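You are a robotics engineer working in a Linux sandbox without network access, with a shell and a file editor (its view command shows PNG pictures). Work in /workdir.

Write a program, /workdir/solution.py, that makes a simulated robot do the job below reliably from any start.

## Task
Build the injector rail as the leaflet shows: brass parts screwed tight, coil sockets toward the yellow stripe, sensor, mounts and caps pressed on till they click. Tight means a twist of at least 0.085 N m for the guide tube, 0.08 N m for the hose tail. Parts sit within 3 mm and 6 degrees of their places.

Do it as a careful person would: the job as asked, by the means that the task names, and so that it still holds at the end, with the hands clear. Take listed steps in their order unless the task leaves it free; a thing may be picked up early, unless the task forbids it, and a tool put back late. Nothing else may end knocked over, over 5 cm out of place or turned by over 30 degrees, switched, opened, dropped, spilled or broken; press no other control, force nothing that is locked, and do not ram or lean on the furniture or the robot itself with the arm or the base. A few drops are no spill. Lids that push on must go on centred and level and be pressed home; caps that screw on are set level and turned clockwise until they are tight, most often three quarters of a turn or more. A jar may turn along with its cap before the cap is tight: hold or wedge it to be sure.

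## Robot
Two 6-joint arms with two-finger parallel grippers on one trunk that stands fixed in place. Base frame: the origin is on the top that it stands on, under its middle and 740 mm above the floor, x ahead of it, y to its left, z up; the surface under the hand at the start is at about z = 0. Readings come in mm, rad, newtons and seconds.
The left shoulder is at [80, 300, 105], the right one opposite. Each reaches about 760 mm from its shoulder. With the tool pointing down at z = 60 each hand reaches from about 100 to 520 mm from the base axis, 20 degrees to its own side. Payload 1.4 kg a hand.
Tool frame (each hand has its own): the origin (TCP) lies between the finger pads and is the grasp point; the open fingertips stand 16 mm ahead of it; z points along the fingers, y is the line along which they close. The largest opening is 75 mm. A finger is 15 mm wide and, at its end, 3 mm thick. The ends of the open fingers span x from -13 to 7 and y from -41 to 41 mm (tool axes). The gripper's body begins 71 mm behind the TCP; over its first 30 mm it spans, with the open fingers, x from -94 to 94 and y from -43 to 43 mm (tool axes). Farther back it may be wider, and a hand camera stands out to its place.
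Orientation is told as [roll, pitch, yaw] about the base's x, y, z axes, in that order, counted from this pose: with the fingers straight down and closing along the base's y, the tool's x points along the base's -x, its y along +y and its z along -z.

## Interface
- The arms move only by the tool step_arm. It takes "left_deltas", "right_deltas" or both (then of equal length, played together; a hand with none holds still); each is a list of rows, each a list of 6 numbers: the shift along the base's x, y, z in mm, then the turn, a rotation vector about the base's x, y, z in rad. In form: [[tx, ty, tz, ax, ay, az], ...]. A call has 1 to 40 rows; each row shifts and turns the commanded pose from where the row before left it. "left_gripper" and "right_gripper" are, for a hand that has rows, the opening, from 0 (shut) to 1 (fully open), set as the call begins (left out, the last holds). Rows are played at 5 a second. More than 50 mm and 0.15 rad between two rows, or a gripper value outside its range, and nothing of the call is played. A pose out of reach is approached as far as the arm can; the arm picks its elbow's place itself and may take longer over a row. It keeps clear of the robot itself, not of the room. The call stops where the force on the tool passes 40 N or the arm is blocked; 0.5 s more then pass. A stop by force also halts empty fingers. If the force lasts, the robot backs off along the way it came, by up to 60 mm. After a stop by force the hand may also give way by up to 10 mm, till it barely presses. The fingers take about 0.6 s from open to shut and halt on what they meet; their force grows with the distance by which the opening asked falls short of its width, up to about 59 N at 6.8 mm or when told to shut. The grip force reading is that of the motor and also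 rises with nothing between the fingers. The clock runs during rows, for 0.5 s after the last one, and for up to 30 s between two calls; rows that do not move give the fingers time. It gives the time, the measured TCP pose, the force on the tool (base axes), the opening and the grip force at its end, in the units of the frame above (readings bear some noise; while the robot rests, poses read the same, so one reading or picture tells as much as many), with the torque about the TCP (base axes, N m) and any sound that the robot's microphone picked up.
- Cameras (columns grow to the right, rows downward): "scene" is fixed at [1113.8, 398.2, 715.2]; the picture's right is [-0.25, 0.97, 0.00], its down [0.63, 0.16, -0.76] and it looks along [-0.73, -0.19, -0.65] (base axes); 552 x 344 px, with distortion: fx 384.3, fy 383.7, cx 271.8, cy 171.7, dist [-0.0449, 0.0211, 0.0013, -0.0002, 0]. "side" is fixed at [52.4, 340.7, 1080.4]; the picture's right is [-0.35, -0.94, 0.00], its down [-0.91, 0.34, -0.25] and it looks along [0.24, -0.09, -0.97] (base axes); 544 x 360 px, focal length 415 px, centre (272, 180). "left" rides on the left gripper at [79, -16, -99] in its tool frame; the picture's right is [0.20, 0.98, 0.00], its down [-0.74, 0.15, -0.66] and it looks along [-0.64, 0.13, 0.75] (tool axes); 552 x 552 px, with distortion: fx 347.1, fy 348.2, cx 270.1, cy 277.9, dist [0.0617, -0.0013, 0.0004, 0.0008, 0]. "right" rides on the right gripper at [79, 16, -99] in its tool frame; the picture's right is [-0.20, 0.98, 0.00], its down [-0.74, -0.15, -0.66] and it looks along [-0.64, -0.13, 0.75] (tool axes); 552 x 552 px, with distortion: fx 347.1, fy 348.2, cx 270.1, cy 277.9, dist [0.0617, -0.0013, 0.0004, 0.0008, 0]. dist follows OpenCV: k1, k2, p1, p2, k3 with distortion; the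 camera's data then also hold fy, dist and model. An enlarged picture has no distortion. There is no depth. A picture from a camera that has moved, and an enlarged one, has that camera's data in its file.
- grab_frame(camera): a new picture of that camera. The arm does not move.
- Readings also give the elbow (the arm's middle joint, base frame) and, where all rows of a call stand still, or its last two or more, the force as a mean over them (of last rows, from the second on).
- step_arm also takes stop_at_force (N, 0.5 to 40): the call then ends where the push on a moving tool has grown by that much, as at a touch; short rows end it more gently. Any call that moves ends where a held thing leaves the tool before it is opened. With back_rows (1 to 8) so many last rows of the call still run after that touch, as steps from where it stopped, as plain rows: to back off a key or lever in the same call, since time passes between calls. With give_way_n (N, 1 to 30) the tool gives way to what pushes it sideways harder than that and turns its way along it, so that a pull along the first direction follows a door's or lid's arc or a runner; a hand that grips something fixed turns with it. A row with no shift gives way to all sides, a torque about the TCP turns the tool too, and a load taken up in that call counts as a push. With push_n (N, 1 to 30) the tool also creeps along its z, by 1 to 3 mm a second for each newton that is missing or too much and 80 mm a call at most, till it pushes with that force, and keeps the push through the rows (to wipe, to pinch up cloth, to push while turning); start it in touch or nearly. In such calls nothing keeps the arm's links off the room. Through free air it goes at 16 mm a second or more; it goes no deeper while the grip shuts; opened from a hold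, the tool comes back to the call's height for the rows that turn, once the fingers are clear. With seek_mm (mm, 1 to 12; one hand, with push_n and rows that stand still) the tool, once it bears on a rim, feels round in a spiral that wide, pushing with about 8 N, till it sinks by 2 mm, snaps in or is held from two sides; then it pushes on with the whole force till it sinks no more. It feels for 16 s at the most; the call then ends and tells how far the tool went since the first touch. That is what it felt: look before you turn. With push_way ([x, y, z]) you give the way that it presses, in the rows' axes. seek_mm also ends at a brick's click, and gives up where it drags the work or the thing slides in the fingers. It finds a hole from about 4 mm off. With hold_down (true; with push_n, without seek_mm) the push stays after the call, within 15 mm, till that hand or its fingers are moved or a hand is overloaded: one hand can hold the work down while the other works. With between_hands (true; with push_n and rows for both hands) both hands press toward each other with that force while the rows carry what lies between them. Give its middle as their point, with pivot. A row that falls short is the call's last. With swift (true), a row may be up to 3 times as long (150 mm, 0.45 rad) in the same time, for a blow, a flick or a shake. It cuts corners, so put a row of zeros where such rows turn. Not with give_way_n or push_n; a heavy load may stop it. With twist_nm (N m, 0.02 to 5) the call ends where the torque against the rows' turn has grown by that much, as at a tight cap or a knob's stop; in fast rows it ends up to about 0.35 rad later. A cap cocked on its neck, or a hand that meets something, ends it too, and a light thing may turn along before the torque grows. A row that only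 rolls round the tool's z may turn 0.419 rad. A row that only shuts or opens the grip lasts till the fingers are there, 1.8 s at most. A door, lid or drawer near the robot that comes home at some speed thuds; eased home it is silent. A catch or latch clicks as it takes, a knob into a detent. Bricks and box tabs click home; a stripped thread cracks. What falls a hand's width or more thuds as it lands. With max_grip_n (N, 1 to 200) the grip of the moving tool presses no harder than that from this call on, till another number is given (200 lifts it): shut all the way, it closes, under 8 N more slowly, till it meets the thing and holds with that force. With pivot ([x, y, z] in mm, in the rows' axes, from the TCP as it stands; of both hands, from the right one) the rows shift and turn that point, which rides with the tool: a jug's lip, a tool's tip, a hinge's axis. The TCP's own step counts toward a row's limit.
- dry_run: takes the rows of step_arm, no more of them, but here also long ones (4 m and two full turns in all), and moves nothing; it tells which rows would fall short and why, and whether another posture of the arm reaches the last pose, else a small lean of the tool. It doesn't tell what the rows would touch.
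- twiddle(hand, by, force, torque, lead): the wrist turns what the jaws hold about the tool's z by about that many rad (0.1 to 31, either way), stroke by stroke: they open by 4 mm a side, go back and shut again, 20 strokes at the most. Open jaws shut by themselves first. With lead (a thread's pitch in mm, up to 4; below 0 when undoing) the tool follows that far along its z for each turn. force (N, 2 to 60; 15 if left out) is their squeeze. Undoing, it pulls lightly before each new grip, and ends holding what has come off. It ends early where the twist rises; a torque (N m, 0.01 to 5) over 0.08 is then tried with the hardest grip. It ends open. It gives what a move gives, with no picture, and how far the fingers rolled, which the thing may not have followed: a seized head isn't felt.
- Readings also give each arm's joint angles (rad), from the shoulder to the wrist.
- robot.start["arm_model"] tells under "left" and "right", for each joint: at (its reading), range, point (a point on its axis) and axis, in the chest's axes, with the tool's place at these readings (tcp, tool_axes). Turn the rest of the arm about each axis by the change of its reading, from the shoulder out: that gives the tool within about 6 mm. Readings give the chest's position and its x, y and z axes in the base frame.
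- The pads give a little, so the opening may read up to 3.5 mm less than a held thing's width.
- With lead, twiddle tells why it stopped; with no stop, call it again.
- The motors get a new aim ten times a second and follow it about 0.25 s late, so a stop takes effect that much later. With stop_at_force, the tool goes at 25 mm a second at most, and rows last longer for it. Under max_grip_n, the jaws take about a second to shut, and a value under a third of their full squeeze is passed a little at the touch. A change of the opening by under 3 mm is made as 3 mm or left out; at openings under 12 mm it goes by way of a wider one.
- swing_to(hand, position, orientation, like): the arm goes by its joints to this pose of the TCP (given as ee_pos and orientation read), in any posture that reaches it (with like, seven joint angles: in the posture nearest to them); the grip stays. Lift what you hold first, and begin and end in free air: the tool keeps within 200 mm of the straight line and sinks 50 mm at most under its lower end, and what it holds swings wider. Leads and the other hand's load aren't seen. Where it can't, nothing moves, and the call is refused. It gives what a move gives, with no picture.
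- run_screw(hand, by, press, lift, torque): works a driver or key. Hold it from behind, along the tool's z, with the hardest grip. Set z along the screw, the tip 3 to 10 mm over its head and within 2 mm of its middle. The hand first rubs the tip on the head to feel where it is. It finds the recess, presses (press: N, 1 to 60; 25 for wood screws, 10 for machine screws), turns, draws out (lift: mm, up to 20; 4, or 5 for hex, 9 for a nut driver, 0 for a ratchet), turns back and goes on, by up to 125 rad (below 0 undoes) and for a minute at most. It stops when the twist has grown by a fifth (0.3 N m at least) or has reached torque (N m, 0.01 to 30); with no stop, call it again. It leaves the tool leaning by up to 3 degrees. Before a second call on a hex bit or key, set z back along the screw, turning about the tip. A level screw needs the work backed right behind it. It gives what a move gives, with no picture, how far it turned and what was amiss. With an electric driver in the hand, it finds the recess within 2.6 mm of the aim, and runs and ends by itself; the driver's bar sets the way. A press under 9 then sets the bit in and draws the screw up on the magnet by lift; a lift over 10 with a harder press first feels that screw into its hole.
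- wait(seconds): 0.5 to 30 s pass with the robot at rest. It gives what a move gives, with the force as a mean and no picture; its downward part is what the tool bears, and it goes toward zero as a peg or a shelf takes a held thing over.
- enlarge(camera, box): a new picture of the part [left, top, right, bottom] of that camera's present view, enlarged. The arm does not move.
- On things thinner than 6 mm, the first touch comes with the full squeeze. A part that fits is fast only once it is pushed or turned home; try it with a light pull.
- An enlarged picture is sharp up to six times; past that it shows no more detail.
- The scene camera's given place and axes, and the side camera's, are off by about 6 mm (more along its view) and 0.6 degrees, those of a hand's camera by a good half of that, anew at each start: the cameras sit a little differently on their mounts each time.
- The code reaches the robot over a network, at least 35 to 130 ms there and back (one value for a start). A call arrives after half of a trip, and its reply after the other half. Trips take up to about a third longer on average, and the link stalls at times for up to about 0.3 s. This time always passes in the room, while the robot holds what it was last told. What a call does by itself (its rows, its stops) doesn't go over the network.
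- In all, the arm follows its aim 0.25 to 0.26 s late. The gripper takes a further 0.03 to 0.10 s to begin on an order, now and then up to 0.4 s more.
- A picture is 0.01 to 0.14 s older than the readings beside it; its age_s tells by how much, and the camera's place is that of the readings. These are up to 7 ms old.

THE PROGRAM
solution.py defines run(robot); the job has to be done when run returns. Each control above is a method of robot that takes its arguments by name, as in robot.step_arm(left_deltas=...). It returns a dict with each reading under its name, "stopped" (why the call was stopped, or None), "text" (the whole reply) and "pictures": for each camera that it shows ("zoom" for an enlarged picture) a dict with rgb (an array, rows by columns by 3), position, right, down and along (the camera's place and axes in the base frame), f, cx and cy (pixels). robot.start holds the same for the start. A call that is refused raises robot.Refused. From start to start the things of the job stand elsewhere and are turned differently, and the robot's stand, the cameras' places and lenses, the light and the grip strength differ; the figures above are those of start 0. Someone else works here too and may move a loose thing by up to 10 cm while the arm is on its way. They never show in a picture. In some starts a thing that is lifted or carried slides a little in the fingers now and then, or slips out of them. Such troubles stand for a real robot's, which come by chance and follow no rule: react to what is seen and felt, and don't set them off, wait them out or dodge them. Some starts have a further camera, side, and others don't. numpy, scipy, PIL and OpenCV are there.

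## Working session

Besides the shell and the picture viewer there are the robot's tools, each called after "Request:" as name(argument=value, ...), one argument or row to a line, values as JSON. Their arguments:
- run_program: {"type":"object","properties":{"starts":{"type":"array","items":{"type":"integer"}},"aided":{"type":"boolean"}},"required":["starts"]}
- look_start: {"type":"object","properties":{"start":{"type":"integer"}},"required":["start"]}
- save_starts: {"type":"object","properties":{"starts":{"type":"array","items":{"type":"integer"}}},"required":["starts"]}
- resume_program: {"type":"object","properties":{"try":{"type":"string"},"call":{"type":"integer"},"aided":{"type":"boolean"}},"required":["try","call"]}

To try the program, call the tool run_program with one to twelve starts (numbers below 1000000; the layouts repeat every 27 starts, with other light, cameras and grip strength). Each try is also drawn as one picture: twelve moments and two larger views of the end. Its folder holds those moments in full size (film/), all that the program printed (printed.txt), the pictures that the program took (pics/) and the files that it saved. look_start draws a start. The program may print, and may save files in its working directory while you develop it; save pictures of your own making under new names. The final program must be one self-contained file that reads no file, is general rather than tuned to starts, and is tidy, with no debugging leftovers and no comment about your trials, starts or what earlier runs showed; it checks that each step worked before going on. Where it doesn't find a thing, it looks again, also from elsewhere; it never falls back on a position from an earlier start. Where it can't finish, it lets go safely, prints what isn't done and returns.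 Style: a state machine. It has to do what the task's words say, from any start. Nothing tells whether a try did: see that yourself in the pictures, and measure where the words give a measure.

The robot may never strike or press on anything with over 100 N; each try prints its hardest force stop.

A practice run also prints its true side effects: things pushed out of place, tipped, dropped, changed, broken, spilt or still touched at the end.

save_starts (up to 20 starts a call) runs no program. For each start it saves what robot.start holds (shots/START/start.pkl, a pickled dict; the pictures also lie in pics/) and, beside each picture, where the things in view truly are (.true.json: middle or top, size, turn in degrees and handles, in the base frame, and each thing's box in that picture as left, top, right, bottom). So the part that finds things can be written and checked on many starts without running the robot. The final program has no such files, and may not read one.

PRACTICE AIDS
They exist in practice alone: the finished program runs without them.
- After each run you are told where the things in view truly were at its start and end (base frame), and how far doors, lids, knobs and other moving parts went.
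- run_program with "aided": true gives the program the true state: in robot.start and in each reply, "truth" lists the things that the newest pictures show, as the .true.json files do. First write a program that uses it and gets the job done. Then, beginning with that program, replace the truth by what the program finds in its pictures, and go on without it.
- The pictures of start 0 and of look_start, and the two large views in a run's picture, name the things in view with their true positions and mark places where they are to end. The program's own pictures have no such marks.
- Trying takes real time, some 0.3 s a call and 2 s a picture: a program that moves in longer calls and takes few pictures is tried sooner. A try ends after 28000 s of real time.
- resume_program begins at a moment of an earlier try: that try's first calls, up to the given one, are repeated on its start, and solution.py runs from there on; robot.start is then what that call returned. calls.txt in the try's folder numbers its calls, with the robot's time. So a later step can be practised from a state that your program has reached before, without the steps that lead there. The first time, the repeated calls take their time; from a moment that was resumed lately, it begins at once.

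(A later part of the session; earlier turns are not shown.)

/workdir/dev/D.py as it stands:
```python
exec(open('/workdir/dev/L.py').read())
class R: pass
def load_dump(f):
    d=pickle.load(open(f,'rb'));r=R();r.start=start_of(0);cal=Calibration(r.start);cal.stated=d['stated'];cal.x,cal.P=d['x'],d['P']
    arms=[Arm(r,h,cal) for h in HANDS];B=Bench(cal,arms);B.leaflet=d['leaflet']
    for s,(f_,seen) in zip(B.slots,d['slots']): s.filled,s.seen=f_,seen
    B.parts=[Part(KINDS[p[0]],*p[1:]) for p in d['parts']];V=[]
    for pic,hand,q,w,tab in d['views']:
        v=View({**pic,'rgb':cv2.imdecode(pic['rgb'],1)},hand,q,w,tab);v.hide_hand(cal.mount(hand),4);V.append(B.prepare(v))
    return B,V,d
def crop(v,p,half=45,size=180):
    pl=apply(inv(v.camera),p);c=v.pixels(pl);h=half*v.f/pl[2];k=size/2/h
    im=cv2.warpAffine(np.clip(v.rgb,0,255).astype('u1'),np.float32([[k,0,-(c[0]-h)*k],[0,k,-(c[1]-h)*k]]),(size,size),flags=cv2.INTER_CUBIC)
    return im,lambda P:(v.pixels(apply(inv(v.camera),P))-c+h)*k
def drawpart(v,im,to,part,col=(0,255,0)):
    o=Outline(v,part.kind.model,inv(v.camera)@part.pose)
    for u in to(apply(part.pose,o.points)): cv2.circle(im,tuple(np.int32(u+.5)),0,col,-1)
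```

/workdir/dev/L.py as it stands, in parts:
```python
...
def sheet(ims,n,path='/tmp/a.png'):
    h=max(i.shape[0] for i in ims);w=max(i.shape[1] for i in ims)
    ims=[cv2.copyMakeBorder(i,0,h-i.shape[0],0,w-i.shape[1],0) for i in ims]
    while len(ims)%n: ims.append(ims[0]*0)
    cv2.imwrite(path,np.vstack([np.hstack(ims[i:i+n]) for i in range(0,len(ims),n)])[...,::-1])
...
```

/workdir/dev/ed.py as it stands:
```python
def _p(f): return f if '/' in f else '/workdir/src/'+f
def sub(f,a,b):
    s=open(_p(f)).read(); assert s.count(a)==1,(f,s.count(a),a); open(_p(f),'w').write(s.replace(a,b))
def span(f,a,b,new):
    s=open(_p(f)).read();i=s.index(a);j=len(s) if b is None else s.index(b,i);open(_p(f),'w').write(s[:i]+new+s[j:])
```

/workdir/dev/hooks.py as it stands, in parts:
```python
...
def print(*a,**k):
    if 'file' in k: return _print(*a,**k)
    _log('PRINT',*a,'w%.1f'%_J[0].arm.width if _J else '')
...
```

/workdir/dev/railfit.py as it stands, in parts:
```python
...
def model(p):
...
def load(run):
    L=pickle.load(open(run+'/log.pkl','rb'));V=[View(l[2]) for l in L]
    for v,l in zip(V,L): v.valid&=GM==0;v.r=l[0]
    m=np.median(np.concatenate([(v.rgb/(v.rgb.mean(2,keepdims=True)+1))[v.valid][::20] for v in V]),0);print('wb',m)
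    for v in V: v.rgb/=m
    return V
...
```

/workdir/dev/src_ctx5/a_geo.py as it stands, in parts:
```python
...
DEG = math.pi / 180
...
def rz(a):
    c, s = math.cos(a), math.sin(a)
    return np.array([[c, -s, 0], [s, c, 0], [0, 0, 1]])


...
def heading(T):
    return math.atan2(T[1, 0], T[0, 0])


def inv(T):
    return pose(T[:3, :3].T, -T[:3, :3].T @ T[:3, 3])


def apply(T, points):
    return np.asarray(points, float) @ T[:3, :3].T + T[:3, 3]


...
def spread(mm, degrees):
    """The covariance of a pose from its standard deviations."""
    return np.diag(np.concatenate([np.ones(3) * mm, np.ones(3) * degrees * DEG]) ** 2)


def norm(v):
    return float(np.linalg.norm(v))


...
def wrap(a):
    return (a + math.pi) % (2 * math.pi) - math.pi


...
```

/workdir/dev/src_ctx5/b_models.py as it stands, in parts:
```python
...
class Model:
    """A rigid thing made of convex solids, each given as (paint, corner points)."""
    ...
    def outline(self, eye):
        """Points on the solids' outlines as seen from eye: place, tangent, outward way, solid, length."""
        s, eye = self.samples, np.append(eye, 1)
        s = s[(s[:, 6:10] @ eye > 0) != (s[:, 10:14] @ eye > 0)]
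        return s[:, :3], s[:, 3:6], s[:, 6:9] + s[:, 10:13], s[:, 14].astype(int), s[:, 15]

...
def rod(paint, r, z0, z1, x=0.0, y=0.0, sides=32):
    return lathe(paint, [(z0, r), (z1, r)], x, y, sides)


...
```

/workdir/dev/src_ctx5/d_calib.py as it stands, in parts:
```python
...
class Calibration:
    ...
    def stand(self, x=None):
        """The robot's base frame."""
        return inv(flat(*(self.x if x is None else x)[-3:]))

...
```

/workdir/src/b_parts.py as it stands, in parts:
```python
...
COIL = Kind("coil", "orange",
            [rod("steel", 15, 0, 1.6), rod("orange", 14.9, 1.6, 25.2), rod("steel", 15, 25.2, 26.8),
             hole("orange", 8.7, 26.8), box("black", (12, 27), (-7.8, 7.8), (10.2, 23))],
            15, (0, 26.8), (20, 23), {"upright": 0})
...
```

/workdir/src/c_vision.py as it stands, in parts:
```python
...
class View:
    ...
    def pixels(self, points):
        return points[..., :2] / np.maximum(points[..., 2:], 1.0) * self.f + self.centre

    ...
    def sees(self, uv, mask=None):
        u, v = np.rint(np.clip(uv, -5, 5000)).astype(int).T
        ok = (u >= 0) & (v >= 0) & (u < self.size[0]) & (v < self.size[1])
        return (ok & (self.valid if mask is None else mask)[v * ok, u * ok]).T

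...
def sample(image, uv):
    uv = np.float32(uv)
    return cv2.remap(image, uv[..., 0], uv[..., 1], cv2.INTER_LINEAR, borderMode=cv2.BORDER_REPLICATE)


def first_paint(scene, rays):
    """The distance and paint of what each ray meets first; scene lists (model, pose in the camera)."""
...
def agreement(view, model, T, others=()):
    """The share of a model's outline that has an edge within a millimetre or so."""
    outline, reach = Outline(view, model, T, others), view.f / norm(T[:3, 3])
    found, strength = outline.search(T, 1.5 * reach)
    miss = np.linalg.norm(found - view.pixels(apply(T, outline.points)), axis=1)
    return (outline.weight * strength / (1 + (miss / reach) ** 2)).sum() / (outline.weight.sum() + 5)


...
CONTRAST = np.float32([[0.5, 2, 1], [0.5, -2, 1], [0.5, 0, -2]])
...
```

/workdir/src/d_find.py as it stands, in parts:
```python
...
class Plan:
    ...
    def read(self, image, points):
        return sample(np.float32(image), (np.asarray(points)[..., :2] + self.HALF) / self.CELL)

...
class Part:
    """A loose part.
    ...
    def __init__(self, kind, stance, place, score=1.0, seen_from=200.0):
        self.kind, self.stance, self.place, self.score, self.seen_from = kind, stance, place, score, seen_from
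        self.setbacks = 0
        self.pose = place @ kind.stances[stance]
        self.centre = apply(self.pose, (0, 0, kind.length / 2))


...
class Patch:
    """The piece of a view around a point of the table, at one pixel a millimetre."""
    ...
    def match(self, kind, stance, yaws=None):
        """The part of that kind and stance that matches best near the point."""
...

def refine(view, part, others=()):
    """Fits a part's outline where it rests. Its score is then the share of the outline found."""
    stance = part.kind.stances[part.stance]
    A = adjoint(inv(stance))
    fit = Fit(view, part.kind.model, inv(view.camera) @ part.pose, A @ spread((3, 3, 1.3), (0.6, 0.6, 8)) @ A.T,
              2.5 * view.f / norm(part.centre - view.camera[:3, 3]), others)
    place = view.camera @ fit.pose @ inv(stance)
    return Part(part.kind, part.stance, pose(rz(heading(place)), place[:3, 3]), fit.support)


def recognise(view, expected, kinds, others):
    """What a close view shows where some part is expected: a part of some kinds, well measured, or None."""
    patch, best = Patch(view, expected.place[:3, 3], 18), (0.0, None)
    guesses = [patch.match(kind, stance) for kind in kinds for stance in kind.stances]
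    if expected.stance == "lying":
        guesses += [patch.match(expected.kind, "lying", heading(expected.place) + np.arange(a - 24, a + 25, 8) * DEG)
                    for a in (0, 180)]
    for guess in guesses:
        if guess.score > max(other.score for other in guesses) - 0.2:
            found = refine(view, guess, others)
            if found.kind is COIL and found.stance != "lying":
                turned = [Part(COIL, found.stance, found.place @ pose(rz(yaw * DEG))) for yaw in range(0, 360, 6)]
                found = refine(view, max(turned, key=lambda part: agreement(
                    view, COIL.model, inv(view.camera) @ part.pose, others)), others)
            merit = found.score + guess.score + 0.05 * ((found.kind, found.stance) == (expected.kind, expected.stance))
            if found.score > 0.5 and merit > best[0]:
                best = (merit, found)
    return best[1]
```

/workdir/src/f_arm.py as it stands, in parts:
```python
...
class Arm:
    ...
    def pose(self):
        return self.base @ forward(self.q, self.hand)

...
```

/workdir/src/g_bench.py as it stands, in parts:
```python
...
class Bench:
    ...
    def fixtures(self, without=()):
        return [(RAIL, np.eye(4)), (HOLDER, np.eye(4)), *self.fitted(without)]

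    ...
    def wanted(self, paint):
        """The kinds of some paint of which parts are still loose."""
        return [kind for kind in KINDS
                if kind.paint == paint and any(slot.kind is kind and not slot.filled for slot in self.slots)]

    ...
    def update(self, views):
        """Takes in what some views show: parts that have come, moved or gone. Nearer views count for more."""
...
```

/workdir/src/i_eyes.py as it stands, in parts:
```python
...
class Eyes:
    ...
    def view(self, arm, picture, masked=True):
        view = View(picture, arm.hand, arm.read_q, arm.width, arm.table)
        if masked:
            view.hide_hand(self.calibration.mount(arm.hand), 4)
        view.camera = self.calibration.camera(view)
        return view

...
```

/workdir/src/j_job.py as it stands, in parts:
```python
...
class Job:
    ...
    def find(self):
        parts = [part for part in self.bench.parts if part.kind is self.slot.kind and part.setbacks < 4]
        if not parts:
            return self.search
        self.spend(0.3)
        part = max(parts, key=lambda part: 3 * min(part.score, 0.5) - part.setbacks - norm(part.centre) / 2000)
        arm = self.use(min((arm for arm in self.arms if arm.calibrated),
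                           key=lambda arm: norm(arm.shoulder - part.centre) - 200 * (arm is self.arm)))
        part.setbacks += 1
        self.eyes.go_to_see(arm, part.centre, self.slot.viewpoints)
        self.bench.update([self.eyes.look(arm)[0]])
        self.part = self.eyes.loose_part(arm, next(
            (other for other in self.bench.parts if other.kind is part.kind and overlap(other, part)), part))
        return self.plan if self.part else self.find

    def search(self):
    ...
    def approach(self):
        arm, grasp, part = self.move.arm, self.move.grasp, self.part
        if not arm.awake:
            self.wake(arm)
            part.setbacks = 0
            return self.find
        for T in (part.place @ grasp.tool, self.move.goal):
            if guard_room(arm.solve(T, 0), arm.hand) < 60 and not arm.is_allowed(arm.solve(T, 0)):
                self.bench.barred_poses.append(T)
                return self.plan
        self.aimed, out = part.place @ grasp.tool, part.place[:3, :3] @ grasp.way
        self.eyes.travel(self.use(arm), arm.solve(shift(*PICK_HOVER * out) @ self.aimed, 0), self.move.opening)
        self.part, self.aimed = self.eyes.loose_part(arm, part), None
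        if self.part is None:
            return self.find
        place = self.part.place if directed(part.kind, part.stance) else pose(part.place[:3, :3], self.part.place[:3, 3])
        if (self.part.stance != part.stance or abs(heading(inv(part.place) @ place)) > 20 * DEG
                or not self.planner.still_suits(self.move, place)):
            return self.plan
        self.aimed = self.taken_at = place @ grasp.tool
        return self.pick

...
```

```bash
cd /workdir && cat src/c_vision.py; cat dev/L.py; ls runs/019_start13 | grep '^d_' | head -30; ls runs/019_start1 | grep '^d_16'; ls runs/019_start8 | grep '^d_16'
```

```text
# ------------------------------------------------------------------ pictures

# For each paint: weights on the logarithms of red, green and blue (against the table's colour),
# and the values between which a pixel comes to count as that paint.
TINTS = {
    "blue": ((-1, 0, 1), 0.1, 0.7),
    "yellow": ((0.7, 0.3, -1), 0.15, 0.9),
    "brass": ((0.7, 0.3, -1), 0.15, 0.8),
    "green": ((-0.65, 1, -0.35), 0.08, 0.5),
    "orange": ((1, -0.6, -0.4), 0.2, 0.8),
    "red": ((1, -0.6, -0.4), 0.08, 0.6),
    "black": ((-1 / 3, -1 / 3, -1 / 3), 0.05, 1.0),
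}


def tint(paint, logs):
    weights, low, high = TINTS[paint]
    return np.clip((logs @ np.float32(weights) - low) / (high - low), 0, 1)


HUES = {"red": (-15, 14), "orange": (12, 37), "brass": (37, 75), "green": (110, 165), "blue": (-165, -120)}


def shades(logs):
    """For each paint, how surely each pixel shows it and no other."""
    a, b = logs @ np.float32([1, -0.5, -0.5]), logs @ np.float32([0, 0.866, -0.866])
    hue, strength = np.arctan2(b, a) / np.float32(DEG), np.clip((np.hypot(a, b) - 0.1) / 0.25, 0, 1)
    result = {paint: strength * np.clip(np.minimum(hue - low, high - hue) / 6 + 0.5, 0, 1)
              for paint, (low, high) in HUES.items()}
    result["black"] = np.clip(1 - 2 * strength, 0, 1) * np.clip((-logs.mean(-1) - 0.15) / 0.55, 0, 1)
    return result


def table_colour(pictures):
    """The most common colour in a camera's pictures."""
    pixels = np.concatenate([cv2.blur(p["rgb"], (5, 5))[4:270:8, 4::8].reshape(-1, 3) for p in pictures])
    pixels = pixels[(pixels.min(1) > 50) & (pixels.max(1) < 235)].astype(float)
    chroma = np.log(pixels[:, [0, 2]] / pixels[:, [1]])
    centre = np.median(chroma, axis=0)
    for radius in (0.08, 0.05, 0.04, 0.04):
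        distance = np.linalg.norm(chroma - centre, axis=1)
        near = distance <= max(radius, np.percentile(distance, 10))
        centre = chroma[near].mean(0)
    return np.median(pixels[near, 1]) * np.exp([centre[0], 0, centre[1]])


class View:
    """A hand camera's picture without distortion, with the joint readings that go with it."""

    def __init__(self, picture, hand, q, width, table):
        self.hand, self.q, self.width = hand, q, width
        self.f, self.centre = float(picture["f"]), np.array([picture["cx"], picture["cy"]], float) - 0.5
        rgb = np.float32(picture["rgb"]) * np.float32(128 / table)
        self.size = rgb.shape[1::-1]
        self.inside = np.ones(rgb.shape[:2], bool)
        if picture.get("dist") is not None:
            plain = np.array([[self.f, 0, self.centre[0]], [0, self.f, self.centre[1]], [0, 0, 1]])
            lens = plain.copy()
            lens[1, 1] = picture.get("fy", self.f)
            u, v = cv2.initUndistortRectifyMap(lens, np.array(picture["dist"], float), None, plain,
                                               self.size, cv2.CV_32FC1)
            rgb = np.maximum(cv2.remap(rgb, u, v, cv2.INTER_CUBIC, borderMode=cv2.BORDER_REPLICATE), 0)
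            self.inside = (u > 0) & (v > 0) & (u < self.size[0] - 1) & (v < self.size[1] - 1)
        self.rgb = cv2.GaussianBlur(rgb, (0, 0), 0.7)
        self.valid = self.open = self.inside
        self.logs = np.log((self.rgb + 10) / 138)

    def pixels(self, points):
        return points[..., :2] / np.maximum(points[..., 2:], 1.0) * self.f + self.centre

    def rays(self, uv):
        xy = (np.asarray(uv, float) - self.centre) / self.f
        rays = np.concatenate([xy, np.ones_like(xy[..., :1])], axis=-1)
        return rays / np.linalg.norm(rays, axis=-1, keepdims=True)

    def sees(self, uv, mask=None):
        u, v = np.rint(np.clip(uv, -5, 5000)).astype(int).T
        ok = (u >= 0) & (v >= 0) & (u < self.size[0]) & (v < self.size[1])
        return (ok & (self.valid if mask is None else mask)[v * ok, u * ok]).T

    def cover(self, solids, T, grow=0):
        """The pixels that convex solids cover; T is their pose in the camera's frame."""
        mask = np.zeros(self.inside.shape, np.uint8)
        for corners in solids:
            points = apply(T, corners)
            front, back = points[points[:, 2] >= 10], points[points[:, 2] < 10]
            if len(front) and len(back):
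                share = (front[:, None, 2:] - 10) / (front[:, None, 2:] - back[None, :, 2:])
                front = np.concatenate([front, (front[:, None] + share * (back - front[:, None])).reshape(-1, 3)])
            if len(front):
                cv2.fillConvexPoly(mask, cv2.convexHull(np.int32(self.pixels(front) * 8)), 1, shift=3)
        if grow:
            mask = cv2.dilate(mask, cv2.getStructuringElement(cv2.MORPH_ELLIPSE, (2 * grow + 1,) * 2))
        return mask > 0

    def hide_hand(self, mount, margin):
        self.valid = self.inside & ~self.cover(hand_solids(self.width), inv(mount), round(margin * self.f / 140))


def sample(image, uv):
    uv = np.float32(uv)
    return cv2.remap(image, uv[..., 0], uv[..., 1], cv2.INTER_LINEAR, borderMode=cv2.BORDER_REPLICATE)


def first_paint(scene, rays):
    """The distance and paint of what each ray meets first; scene lists (model, pose in the camera)."""
    distance, paint = np.full(len(rays), np.inf), np.full(len(rays), "table", "U8")
    for model, T in scene:
        t, solid = model.hit(inv(T)[:3, 3], rays @ T[:3, :3])
        paint = np.where(t < distance, model.paints[solid], paint)
        distance = np.minimum(t, distance)
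    return distance, paint


class Outline:
    """The part of a model's outline that a view shows, with the paint on either side of it."""

    def __init__(self, view, model, T, others=()):
        points, tangents, outward, solid, length = model.outline(inv(T)[:3, 3])
        place = apply(T, points)
        uv = view.pixels(place)
        along = view.pixels(apply(T, points + 0.1 * tangents)) - uv
        scale = np.linalg.norm(along, axis=1) + 1e-9
        normals = along[:, ::-1] * [1, -1] / scale[:, None]
        normals *= np.sign(((view.pixels(apply(T, points + 0.1 * outward)) - uv) * normals).sum(1))[:, None]
        own = model.paints[solid]
        keep = np.flatnonzero((place[:, 2] > 25) & view.sees(uv) & (own != "unsure"))
        scene, depth = [(model, T), *others], np.linalg.norm(place[keep], axis=1)
        probe = normals[keep] * max(1.0, 0.4 * view.f / max(25.0, norm(T[:3, 3])))
        front, _ = first_paint(scene, place[keep] / depth[:, None])
        _, inner = first_paint(scene, view.rays(uv[keep] - probe))
        _, outer = first_paint(scene, view.rays(uv[keep] + probe))
        good = (front > depth - 0.6) & (inner == own[keep]) & (outer != inner) & (outer != "unsure")
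        keep = keep[good]
        self.view, self.points, self.normals = view, points[keep], normals[keep]
        self.inner, self.outer = inner[good], outer[good]
        self.weight = np.minimum(1.0, length[keep] * scale[keep] * 10 / 3)

    def search(self, T, reach):
        """Looks for the edge across each point. Gives where it is, and how distinct (0 for none)."""
        view, n = self.view, len(self.points)
        uv = view.pixels(apply(T, self.points))
        if not n:
            return uv, np.zeros(0)
        steps = np.arange(-math.ceil(reach) - 4, math.ceil(reach) + 4.1, 0.5)
        lines = uv[:, None] + self.normals[:, None] * steps[:, None]
        rgb = sample(view.rgb, lines)
        logs = np.log((rgb + 10) / 138)
        signal = np.zeros(logs.shape[:2], np.float32)
        tinted = np.zeros(n, bool)
        for paint in TINTS:
            sign = (self.inner == paint) * 1.0 - (self.outer == paint)
            if paint == "black":
                sign[tinted] = 0
            if sign.any():
                signal += sign[:, None] * tint(paint, logs)
                tinted |= sign != 0
        fall = (signal[:, 5:-11] + signal[:, 2:-14] - signal[:, 11:-5] - signal[:, 14:-2]) / 2
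        plain = np.linalg.norm((logs[:, 5:-11] - logs[:, 11:-5]) @ CONTRAST, axis=2)
        fall = np.where(tinted[:, None], fall, np.minimum(plain, 0.6))
        seen = view.sees(lines)
        fall *= seen[:, 2:-14] & seen[:, 14:-2]
        best = (fall * np.exp(-0.5 * (steps[8:-8] / (1.2 * reach)) ** 2)).argmax(1)
        rows = np.arange(n)
        across = rgb[rows, best + 4] - rgb[rows, best + 12]
        chroma = np.isin(self.inner, CHROMATIC) | np.isin(self.outer, CHROMATIC)
        across -= 0.8 * across.mean(1, keepdims=True) * chroma[:, None]
        slope = np.maximum(np.einsum("nsk,nk->ns", rgb[:, :-2] - rgb[:, 2:], across), 0) ** 2
        slope *= np.abs(steps[1:-1] - steps[best + 8, None]) <= 2
        offset = (slope * steps[1:-1]).sum(1) / (slope.sum(1) + 1e-9)
        strength = np.clip(fall[rows, best] * 4 - 0.4, 0, 1) * (slope.sum(1) > 0)
        return uv + self.normals * offset[:, None], strength


def agreement(view, model, T, others=()):
    """The share of a model's outline that has an edge within a millimetre or so."""
    outline, reach = Outline(view, model, T, others), view.f / norm(T[:3, 3])
    found, strength = outline.search(T, 1.5 * reach)
    miss = np.linalg.norm(found - view.pixels(apply(T, outline.points)), axis=1)
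    return (outline.weight * strength / (1 + (miss / reach) ** 2)).sum() / (outline.weight.sum() + 5)


CHROMATIC = [paint for paint in TINTS if paint != "black"]
CONTRAST = np.float32([[0.5, 2, 1], [0.5, -2, 1], [0.5, 0, -2]])


class Fit:
    """Fits a model's outline to a view, from an expected pose in the camera and its covariance.

    pose: the fitted pose; step: from the expected pose to it; information: what the edges tell of it;
    support: the share of the outline that was found; length: how much outline there was to find.
    """

    def __init__(self, view, model, expected, covariance, reach, others=(), first=None):
        prior = np.zeros((7, 7))
        prior[:6, :6], prior[6, 6] = np.linalg.inv(covariance), 1 / 0.25 ** 2
        self.pose, self.support, self.length = expected if first is None else first, 0.0, 0.0
        x, data = np.append(gap(expected, self.pose), 0), np.zeros((7, 7))
        fine = max(2.0, 0.5 * view.f / norm(expected[:3, 3]))
        reaches = [reach * 0.62 ** k for k in range(12) if reach * 0.62 ** k > fine] + [fine, fine]
        for reach in reaches:
            outline = Outline(view, model, self.pose, others)
            found, strength = outline.search(self.pose, reach)
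            if np.count_nonzero(strength) < 5:
                self.support = 0.0
                break
            noise, points, normals = max(0.7, reach / 3), outline.points, outline.normals
            for _ in range(3):
                place = apply(self.pose, points)
                miss = ((found - view.pixels(place)) * normals).sum(1) - x[6]
                g = np.column_stack([normals, -(normals * place[:, :2]).sum(1) / place[:, 2]])
                g = (g * view.f / place[:, 2:]) @ self.pose[:3, :3]
                J = np.column_stack([g, np.cross(points, g), np.ones(len(g))])
                weight = outline.weight * strength / (noise ** 2 + 2 * miss ** 2)
                data = J.T @ (J * weight[:, None])
                d = np.linalg.solve(data + prior, J.T @ (weight * miss) - prior @ x)
                self.pose = self.pose @ small(d[:6])
                x = np.append(gap(expected, self.pose), x[6] + d[6])
            self.length = outline.weight.sum()
            self.support = (outline.weight * strength / (1 + (2 * miss / fine) ** 4)).sum() / self.length
            self.outline, self.found, self.miss, self.strength = outline, found, miss, strength
        self.step, self.surprise = x[:6], math.sqrt(x[:6] @ prior[:6, :6] @ x[:6])
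        self.information = data[:6, :6] - np.outer(data[:6, 6], data[6, :6]) / (data[6, 6] + prior[6, 6])
        self.covariance = covariance


def absorb(P, J, fit):
    """A Kalman step for a state with covariance P, on which the fitted pose depends by J."""
    S, H, C = fit.covariance, fit.information, P @ J.T
    P = P - C @ H @ np.linalg.solve(np.eye(6) + S @ H, C.T)
    return C @ np.linalg.solve(S, fit.step), (P + P.T) / 2


import glob,pickle,time,sys,json
for _f in sorted(glob.glob('/workdir/src/[a-x]_*.py')): exec(compile(open(_f).read(),_f,'exec'))
np.set_printoptions(precision=2,suppress=True,linewidth=170)
def start_of(s): return pickle.load(open(f'/workdir/shots/{s}/start.pkl','rb'))
def load_survey(s,run=None):
    L=pickle.load(open(glob.glob(f'/workdir/runs/{run or "*"}_start{s}/log.pkl')[0],'rb'))
    if len(L[0])==3: L=[('left',l[0],None,l[2]) for l in L]
    cal=Calibration(start_of(s));tc={h:table_colour([l[3] for l in L if l[0]==h]) for h in set(l[0] for l in L)};V=[]
    for h,r,_,p in L:
        v=View(p,h,inverse(read_pose(r,h),h),r[h+'_gripper_width'],tc[h]);v.hide_hand(cal.mount(h),6);v.r=r;V.append(v)
    return V,cal
def drawfit(v,fit,k=1,im=None):
    if im is None: im=cv2.resize(np.clip(v.rgb*(.6+.4*v.valid[...,None]),0,255),None,fx=k,fy=k,interpolation=cv2.INTER_CUBIC).clip(0,255).astype('u1')
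    if fit is not None and hasattr(fit,'outline'):
        for u,e,st in zip(v.pixels(apply(fit.pose,fit.outline.points)),fit.miss,fit.strength):
            cv2.circle(im,tuple(np.int32((u+.5)*k)),1 if k>1 else 0,(0,255,0) if abs(e)<1 and st>.3 else (255,0,0) if st>.3 else (255,0,255),-1)
    return im
def sheet(ims,n,path='/tmp/a.png'):
    h=max(i.shape[0] for i in ims);w=max(i.shape[1] for i in ims)
    ims=[cv2.copyMakeBorder(i,0,h-i.shape[0],0,w-i.shape[1],0) for i in ims]
    while len(ims)%n: ims.append(ims[0]*0)
    cv2.imwrite(path,np.vstack([np.hstack(ims[i:i+n]) for i in range(0,len(ims),n)])[...,::-1])
def label(im,t):
    im=np.ascontiguousarray(im);cv2.putText(im,t,(3,13),0,.42,(0,0,0),3);cv2.putText(im,t,(3,13),0,.42,(255,255,0),1);return im
d_0061_update17.pkl
d_0072_update1.pkl
d_0096_seated.pkl
d_0098_update1.pkl
d_0119_seated.pkl
d_0121_update1.pkl
d_0141_seated.pkl
d_0143_update1.pkl
d_0166_seated.pkl
d_0168_seated.pkl
d_0172_update1.pkl
d_0224_seated.pkl
d_0354_seated.pkl
d_0360_seated.pkl
d_0362_seated.pkl
d_0365_update1.pkl
d_0369_update1.pkl
d_0387_update8.pkl
d_0434_update15.pkl
d_0461_update6.pkl
d_0488_update8.pkl
d_0510_update8.pkl
d_0540_update6.pkl
d_0557_update6.pkl
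d_0584_update8.pkl
d_0607_update8.pkl
d_0638_update6.pkl
d_0656_update6.pkl
d_0683_update8.pkl
d_0705_update8.pkl
d_1621_update8.pkl
d_1633_update1.pkl
d_1636_update1.pkl
d_1600_seated.pkl
d_1605_update1.pkl
d_1654_seated.pkl
d_1658_update1.pkl
d_1687_seated.pkl
d_1689_update1.pkl
```

```bash
cd /workdir && cat > /tmp/t1.py <<'EOF'
exec(open('/workdir/dev/D.py').read())
import glob
def tr(d,B,c):
    out=[]
    for t in d['truth'] or []:
        p=apply(B.calibration.stand(),t['centre'])
        if norm((p-c)[:2])<25: out.append('%s (%.0f,%.0f) yaw %s tilt %s'%(t['name'],p[0],p[1],t.get('yaw'),t.get('tilt')))
    return out
for f in ['runs/019_start13/d_0172_update1.pkl','runs/019_start13/d_0365_update1.pkl','runs/019_start13/d_0369_update1.pkl','runs/019_start1/d_1636_update1.pkl','runs/019_start8/d_1689_update1.pkl','runs/019_start13/d_0072_update1.pkl']:
    B,V,d=load_dump(f);t0=time.time();v=V[0]
    B.update(V)
    # part nearest to view centre
    c=min(B.parts,key=lambda p: norm(v.pixels(apply(inv(v.camera),p.centre))-[276,155]))
    others=[(m,inv(v.camera)@T) for m,T in B.fixtures()];t1=time.time()
    r=recognise(v,c,B.wanted(c.kind.paint),others)
    print(f[9:],'%.1fs %.1fs'%(t1-t0,time.time()-t1),c.kind.name,c.stance,c.centre,'->',r and (r.kind.name,r.stance,r.centre,round(heading(r.place)/DEG),round(r.score,2)),round(heading(B.calibration.stand())/DEG),tr(d,B,c.centre))
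B,V,d=load_dump('runs/019_start13/d_0061_update17.pkl');B.parts=[];t0=time.time();B.update(V);print(time.time()-t0,*['%s/%s(%d,%d)%d'%(p.kind.name[:3],p.stance[0],*p.centre[:2],p.score*100) for p in B.parts])
EOF
OMP_NUM_THREADS=1 timeout 560 python3 /tmp/t1.py
```

```text
start13/d_0172_update1.pkl 0.5s 0.1s guide tube lying [ 74.68 271.46  10.31] -> ('guide tube', 'lying', array([ 75.13, 272.23,   8.72]), -122, np.float64(0.9)) -4 ['guide tube (79,264) yaw -119.0 tilt 97']
start13/d_0365_update1.pkl 0.5s 0.2s hose tail lying [-197.16  167.42    9.8 ] -> ('guide tube', 'lying', array([-198.83,  169.9 ,    9.58]), 111, np.float64(0.98)) -4 ['guide tube (-197,166) yaw 114.0 tilt 97']
start13/d_0369_update1.pkl 0.5s 0.2s hose tail lying [-92.51 301.22   9.8 ] -> ('guide tube', 'lying', array([-94.79, 300.71,   9.58]), 159, np.float64(0.98)) -4 ['guide tube (-93,296) yaw 163.0 tilt 97']
start1/d_1636_update1.pkl 0.3s 0.5s coil upright [65.96 34.07 13.42] -> ('coil', 'upright', array([67.45, 34.22, 10.38]), 164, np.float64(0.85)) 6 ['injector coil (60,35) yaw 165.0 tilt 0']
start8/d_1689_update1.pkl 0.2s 0.4s coil upright [156.8  158.89  13.43] -> ('coil', 'upright', array([157.37, 159.47,  12.01]), -7, np.float64(0.75)) -1 ['injector coil (152,154) yaw 21.0 tilt 0']
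start13/d_0072_update1.pkl 1.8s 0.1s plunger upright [-89.22 -78.17  12.93] -> ('plunger', 'upright', array([-88.73, -77.58,  12.77]), 0, np.float64(0.6)) -4 ['plunger (-88,-83) yaw -55.0 tilt 0']
6.263153314590454 gui/l(258,351)90 gui/l(76,270)88 gui/l(-197,169)81 hos/l(189,-411)79 gui/l(-96,301)79 mou/l(151,-44)83 mou/l(168,-359)80 sen/l(-98,-153)79 coi/u(156,128)72 coi/u(-210,90)71 coi/u(203,48)65 coi/u(-46,207)61 cap/u(-153,-367)84 cap/u(116,-311)85 cap/u(207,-12)78 cap/u(121,33)74 plu/u(-85,-489)35 plu/u(82,12)61 plu/u(-87,-76)62 plu/u(77,-86)51 plu/u(60,-193)51
```

```bash
cd /workdir && cat > /tmp/t2.py <<'EOF'
exec(open('/workdir/dev/D.py').read())
B,V,d=load_dump('runs/019_start8/d_1689_update1.pkl');v=V[0];B.update(V)
c=min(B.parts,key=lambda p: norm(v.pixels(apply(inv(v.camera),p.centre))-[276,155]))
others=[(m,inv(v.camera)@T) for m,T in B.fixtures()]
r=recognise(v,c,[COIL],others)
ims=[]
for yaw in (None,-7,20):
    im,to=crop(v,r.centre,45,300)
    if yaw is not None: drawpart(v,im,to,Part(COIL,'upright',pose(rz(yaw*DEG),r.place[:3,3])))
    ims.append(im)
sheet(ims,3)
print([(y,round(agreement(v,COIL.model,inv(v.camera)@Part(COIL,'upright',pose(rz(y*DEG),r.place[:3,3])).pose,others),2)) for y in range(-30,50,6)])
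EOF
OMP_NUM_THREADS=1 timeout 560 python3 /tmp/t2.py
```

```text
[(-30, np.float64(0.67)), (-24, np.float64(0.68)), (-18, np.float64(0.68)), (-12, np.float64(0.69)), (-6, np.float64(0.7)), (0, np.float64(0.7)), (6, np.float64(0.71)), (12, np.float64(0.7)), (18, np.float64(0.7)), (24, np.float64(0.71)), (30, np.float64(0.71)), (36, np.float64(0.71)), (42, np.float64(0.7)), (48, np.float64(0.69))]
```

View /tmp/a.png

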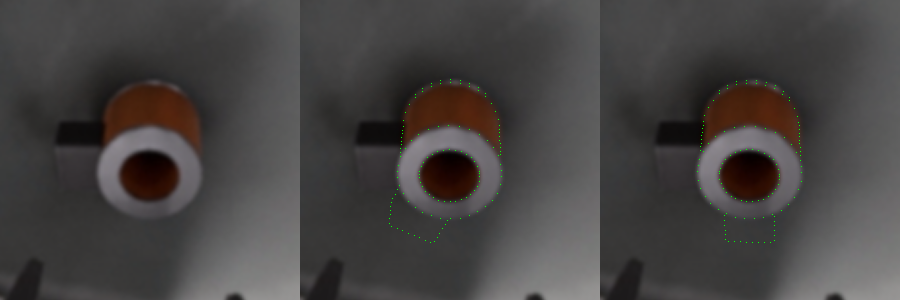

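```bash
cd /workdir && cat > dev/coilset.py <<'EOF'
exec(open('/workdir/dev/D.py').read())
S=[]
for f in sorted(glob.glob('runs/019_start*/d_*_update1.pkl')):
    d=pickle.load(open(f,'rb'))
    if not any(t['name']=='injector coil' and t['centre'][2]<20 for t in d['truth'] or []): continue
    B,V,d=load_dump(f);v=V[0]
    for t in d['truth']:
        if t['name']=='injector coil' and t['centre'][2]<20 and t['tilt']<5:
            p=apply(B.calibration.stand(),t['centre']);pl=apply(inv(v.camera),p)
            ring=np.array([(28*math.cos(a),28*math.sin(a),5) for a in np.arange(8)*math.pi/4])+p
            if norm(pl)>330 or not v.sees(v.pixels(apply(inv(v.camera),ring))).all(): continue
            others=[(m,inv(v.camera)@T) for m,T in B.fixtures()]
            g=Patch(v,p*[1,1,0],18).match(COIL,'upright');r=refine(v,g,others)
            if r.score>.5: S.append((f,r.place,t['yaw']*DEG+heading(B.calibration.stand())))
pickle.dump(S,open('/tmp/coils.pkl','wb'));print(len(S))
print(sorted(round(wrap(heading(p)-y)/DEG) for f,p,y in S))
EOF
OMP_NUM_THREADS=1 timeout 560 python3 dev/coilset.py
```

```text
76
[-93, -93, -93, -92, -92, -91, -91, -91, -91, -91, -91, -91, -91, -91, -91, -91, -91, -91, -91, -91, -91, -91, -91, -91, -90, -90, -90, -90, -90, -90, -90, -90, -90, -90, -90, -90, -90, -90, -90, -90, -90, -90, -90, -90, -90, -90, -90, -90, -89, -89, -89, -89, -89, -89, -89, -89, -89, -89, -89, -89, -89, -89, -88, -88, -88, -88, -88, -88, -88, -88, -88, -87, -80, -9, 0, 173]
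```

```bash
cd /workdir && cat > /tmp/sock.py <<'EOF'
SOCKET = Model([("black", COIL.model.corners[-1])], spacing=1.0)
SPOOL = Model([rod("orange", 15.8, -0.5, 27.3)])


def socket_turn(view, T, others=()):
    """By how much a coil at some pose in the camera has to be turned for its socket to fit; and how clearly so."""
    scale, s = view.f / norm(T[:3, 3]), SOCKET.samples
    image = cv2.GaussianBlur(view.logs @ CONTRAST, (0, 0), 0.25 * scale)
    edges = np.unique(s[:, 6:14].round(3), axis=0, return_inverse=True)[1].ravel() == np.arange(12)[:, None]
    yaws, scores = np.arange(-180, 180, 2) * DEG, []
    for yaw in yaws:
        turned = T @ pose(rz(yaw))
        place, eye = apply(turned, s[:, :3]), inv(turned)[:, 3]
        uv, depth = view.pixels(place), np.linalg.norm(place, axis=1)
        along = view.pixels(apply(turned, s[:, :3] + s[:, 3:6])) - uv
        length = np.linalg.norm(along, axis=1) + 1e-9
        shown = (first_paint([(SPOOL, T), *others], place / depth[:, None])[0] > depth) & view.sees(uv)
        weight = edges * shown * ((s[:, 6:10] @ eye > 0) | (s[:, 10:14] @ eye > 0)) * length / scale
        across = along[:, ::-1] * [1, -1] / length[:, None] * max(1.5, 0.7 * scale)
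        lines = np.einsum("en,nsk->esk", weight, sample(image, uv[:, None] + across[:, None] * [[-3], [-1], [1], [3]]))
        steps = np.linalg.norm(np.diff(lines, axis=1), axis=2) / (weight.sum(1, keepdims=True) + 0.5)
        scores.append(weight.sum(1) @ (np.clip((steps @ [-0.5, 1, -0.5]) / K1, 0, 1) ** K3 - K2))
    best = int(np.argmax(scores))
    return yaws[best], scores[best] - max(score for yaw, score in zip(yaws, scores) if abs(wrap(yaw - yaws[best])) > 0.3)
EOF
cat > /tmp/t3.py <<'EOF'
exec(open('/workdir/dev/D.py').read());exec(open('/tmp/sock.py').read())
S=pickle.load(open('/tmp/coils.pkl','rb'));L=[(load_dump(f),p,y) for f,p,y in S]
for K1,K2,K3 in [(.05,.25,1),(.1,.15,1),(.15,.25,.5)]:
    R=[];t0=time.time()
    for (B,V,d),p,y in L:
        v=V[0];T=inv(v.camera)@Part(COIL,'upright',p).pose
        a,m=socket_turn(v,T);R.append((round(wrap(heading(p)+a-y+math.pi/2)/DEG),round(m,1)))
    print(K1,K2,K3,'%.2fs'%((time.time()-t0)/len(L)),[(i,e,float(m)) for i,(e,m) in enumerate(R) if abs(e)>5 or m<6],np.median([m for e,m in R]))
EOF
OMP_NUM_THREADS=1 timeout 560 python3 /tmp/t3.py
```

```text
0.05 0.25 1 0.05s [(2, -70, 1.2), (9, 60, 1.9), (10, 0, 3.7), (17, 8, 7.5), (34, 1, 3.1), (48, 7, 14.7), (50, -142, 5.8), (60, 2, 5.2), (67, -21, 1.9), (70, 178, 2.5)] 19.45
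0.1 0.15 1 0.05s [(2, 0, 0.9), (9, 0, 2.6), (17, 8, 0.6), (48, 7, 23.2), (50, 2, 4.5), (67, -21, 1.9), (70, -2, 1.8)] 26.85
0.15 0.25 0.5 0.05s [(9, 0, 3.7), (17, 8, 4.6), (48, 7, 25.5), (67, 1, 3.1), (70, -2, 1.4)] 25.3
```

```bash
cd /workdir && cat > /tmp/e.py <<'EOF'
exec(open('dev/ed.py').read())
s=open('/tmp/sock.py').read().replace("np.clip((steps @ [-0.5, 1, -0.5]) / K1, 0, 1) ** K3 - K2","np.clip(steps @ [-0.5, 1, -0.5] / 0.15, 0, 1) ** 0.5 - 0.25")
sub('d_find.py','def recognise(',s+'\n\ndef recognise(')
span('d_find.py','            if found.kind is COIL and found.stance != "lying":','            merit =','''            if found.kind is COIL and found.stance == "upright":
                yaw, clarity = socket_turn(view, inv(view.camera) @ found.pose, others)
                if clarity < min(CLEAR, expected.clarity):
                    yaw, clarity = heading(inv(found.place) @ expected.place), expected.clarity
                found = refine(view, Part(COIL, "upright", found.place @ pose(rz(yaw))), others, 1.5)
                found.clarity = clarity
''')
sub('d_find.py','def refine(view, part, others=()):','def refine(view, part, others=(), degrees=8):')
sub('d_find.py','spread((3, 3, 1.3), (0.6, 0.6, 8))','spread((3, 3, 1.3), (0.6, 0.6, degrees))')
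sub('d_find.py','        self.setbacks = 0\n','        self.setbacks = self.clarity = 0\n')
sub('d_find.py','SOCKET = Model(','CLEAR = 7.0\nSOCKET = Model(')
sub('j_job.py','        return self.plan if self.part else self.find\n','''        if self.part is None or part.kind is COIL and self.part.clarity < CLEAR and part.setbacks < 2:
            return self.find
        return self.plan
''')
sub('c_vision.py','"""The share of a model\'s outline that has an edge within a millimetre or so."""','"""How much of a model\'s outline has an edge within a millimetre or so, less some for the rest."""')
sub('c_vision.py','return (outline.weight * strength / (1 + (miss / reach) ** 2)).sum() / (outline.weight.sum() + 5)','return outline.weight @ (strength / (1 + (miss / reach) ** 2) - 0.4)')
sub('j_job.py','''                self.bench.barred_poses.append(T)
''','''                self.bench.barred_poses.append(T)
''')
EOF
python3 /tmp/e.py && OMP_NUM_THREADS=1 timeout 560 python3 /tmp/t1.py | cut -c1-220 && cat dev/mock.py | head -80
```

```text
start13/d_0172_update1.pkl 0.5s 0.1s guide tube lying [ 74.68 271.46  10.31] -> ('guide tube', 'lying', array([ 75.13, 272.23,   8.72]), -122, np.float64(0.9)) -4 ['guide tube (79,264) yaw -119.0 tilt 97']
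start13/d_0365_update1.pkl 0.5s 0.2s hose tail lying [-197.16  167.42    9.8 ] -> ('guide tube', 'lying', array([-198.83,  169.9 ,    9.58]), 111, np.float64(0.98)) -4 ['guide tube (-197,166) yaw 114.0 tilt 97']
start13/d_0369_update1.pkl 0.4s 0.2s hose tail lying [-92.51 301.22   9.8 ] -> ('guide tube', 'lying', array([-94.79, 300.71,   9.58]), 159, np.float64(0.98)) -4 ['guide tube (-93,296) yaw 163.0 tilt 97']
start1/d_1636_update1.pkl 0.3s 0.3s coil upright [65.96 34.07 13.42] -> ('coil', 'upright', array([67.35, 34.24, 10.77]), 81, np.float64(0.87)) 6 ['injector coil (60,35) yaw 165.0 tilt 0']
start8/d_1689_update1.pkl 0.1s 0.3s coil upright [156.8  158.89  13.43] -> ('coil', 'upright', array([157.51, 159.51,  11.85]), -69, np.float64(0.73)) -1 ['injector coil (152,154) yaw 21.0 tilt 0']
start13/d_0072_update1.pkl 1.5s 0.1s plunger upright [-89.22 -78.17  12.93] -> ('plunger', 'upright', array([-88.73, -77.58,  12.77]), 0, np.float64(0.6)) -4 ['plunger (-88,-83) yaw -55.0 tilt 0']
4.903840065002441 gui/l(258,351)90 gui/l(76,270)88 gui/l(-197,169)81 hos/l(189,-411)79 gui/l(-96,301)79 mou/l(151,-44)83 mou/l(168,-359)80 sen/l(-98,-153)79 coi/u(156,128)72 coi/u(-210,90)71 coi/u(203,48)65 coi/u(-46,207
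"""Kinematic smoke test of the job logic: perfect arms, vision replaced by the map."""
import sys;_args=sys.argv[1:];sys.argv=sys.argv[:1]
exec(open('/workdir/dev/plan1.py').read().split("if __name__")[0])
import traceback
class Mock:
    class Refused(Exception): pass
    def __init__(s,start): s.start=start;s.T={h:read_pose(start,h) for h in HANDS};s.w={h:75. for h in HANDS};s.t=0;s.n=0;s.job=None
    def reading(s,text='',stopped=None):
        r={'text':text,'stopped':stopped,'t':s.t}
        for h in HANDS:
            M=s.T[h][:3,:3]@DOWN
            r.update({h+'_ee_pos':s.T[h][:3,3].copy(),h+'_orientation':[math.atan2(M[2,1],M[2,2]),-math.asin(M[2,0]),math.atan2(M[1,0],M[0,0])],h+'_gripper_width':s.w[h],h+'_contact_force':np.zeros(3)})
        return r
    def dry_run(s,**k): return {'text':''}
    def step_arm(s,**k):
        s.n+=1;j=s.job;text=''
        for h in HANDS:
            rows=k.get(h+'_deltas')
            if rows is None: continue
            assert 1<=len(rows)<=40
            if h+'_gripper' in k:
                s.w[h]=75*k[h+'_gripper']
                if s.w[h]==0 and j.slot and s.state in('pick','screw','turn_coil'): s.w[h]=2*(j.part if s.state=='pick' else j.slot).kind.radius-1
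            for r in rows:
                assert norm(r[:3])<=50 and norm(r[3:])<=.15
                s.T[h]=pose(turn(r[3:])@s.T[h][:3,:3],s.T[h][:3,3]+r[:3]);s.t+=.2
                if joint_room(inverse(s.T[h],h))<-.02: print('   beyond limits',s.state,inverse(s.T[h],h))
            if 'push_n' in k and s.state=='insert': s.T[h][:3,3]+=np.array(k['push_way'])*(j.foot()[2]-j.slot.rest)
            if 'push_n' in k and s.state=='press': text='heard: snap'
        s.t+=.6
        return s.reading(text)
_det=Space.detour
def _d(self,a,b,*x):
    r=_det(self,a,b,*x);print('   detour',self.hand,a,b,r and len(r),'%.0f %.0f'%(self.room(a),self.room(b)));return r
Space.detour=_d
def mock(s,verbose=False):
    B,_=bench_of(s);r=Mock(start_of(s));j=r.job=Job(r)
    j.calibration.x,j.calibration.P=B.calibration.x,B.calibration.P;j.bench.leaflet=B.leaflet
    need={k:sum(x.kind is k for x in B.slots) for k in KINDS}
    true=[p for k in KINDS for p in sorted([p for p in B.parts if p.kind is k],key=lambda p:-p.score)[:need[k]]];j.bench.parts=list(true)
    for a in j.arms: a.table=np.ones(3)*128
    E=j.eyes;E.look=lambda arm,o=():(None,None);E.loose_part=lambda arm,p:(p if p.score!=0.42 else j.bench.forget(p));E.held_part=lambda arm,k,h,v=None:h
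    E.seated_part=lambda arm,slot:slot.pose@pose(rz(.1*(slot.kind is COIL and slot.effort<4)))
    forgot=[];f0=j.bench.forget
    def forget(p): f0(p);forgot[:]=[p]
    j.bench.forget=forget
    j.bench.update=lambda v:None;j.bench.prepare=lambda v:v
    def survey(arm):
        j.eyes.travel(arm,survey_posture(arm.hand,0.),0);return []
    E.survey=survey
    def calibrate(arm): arm.calibrated=True;return []
    E.calibrate=calibrate
    def start():
        for arm in j.arms: arm.follow([arm.q,np.array([arm.q[0],-0.1,1.45,1.45,0,0])],0)
        j.arms[1].follow([j.arms[1].q,park_posture('right')]);j.arms[1].parked=True;j.arms[0].calibrated=j.arms[0].awake=True;return j.choose_slot
    state=start;t0=time.time();hist=[]
    while state:
        r.state=state.__name__;hist.append(r.state)
        if verbose: print(r.state,j.slot and j.slot.kind.name)
        try: state=state()
        except Trouble as e: print('  ',s,r.state,j.slot and j.slot.kind.name,'Trouble:',e,j.part and (j.part.stance,j.part.centre));state=j.recover
    print(s,''.join('.#'[x.done] for x in j.bench.slots),'robot %ds calls %d picks %d cpu %ds'%(r.t,r.n,hist.count('pick'),time.time()-t0),'right' if j.arms[1].calibrated else '',flush=True)
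for s in _args: mock(int(s))
```

```bash
cd /workdir && cat src/*.py dev/hooks.py > solution.py && python3 -c "import solution" && rm -f log.txt
```

```text
(no output)
```

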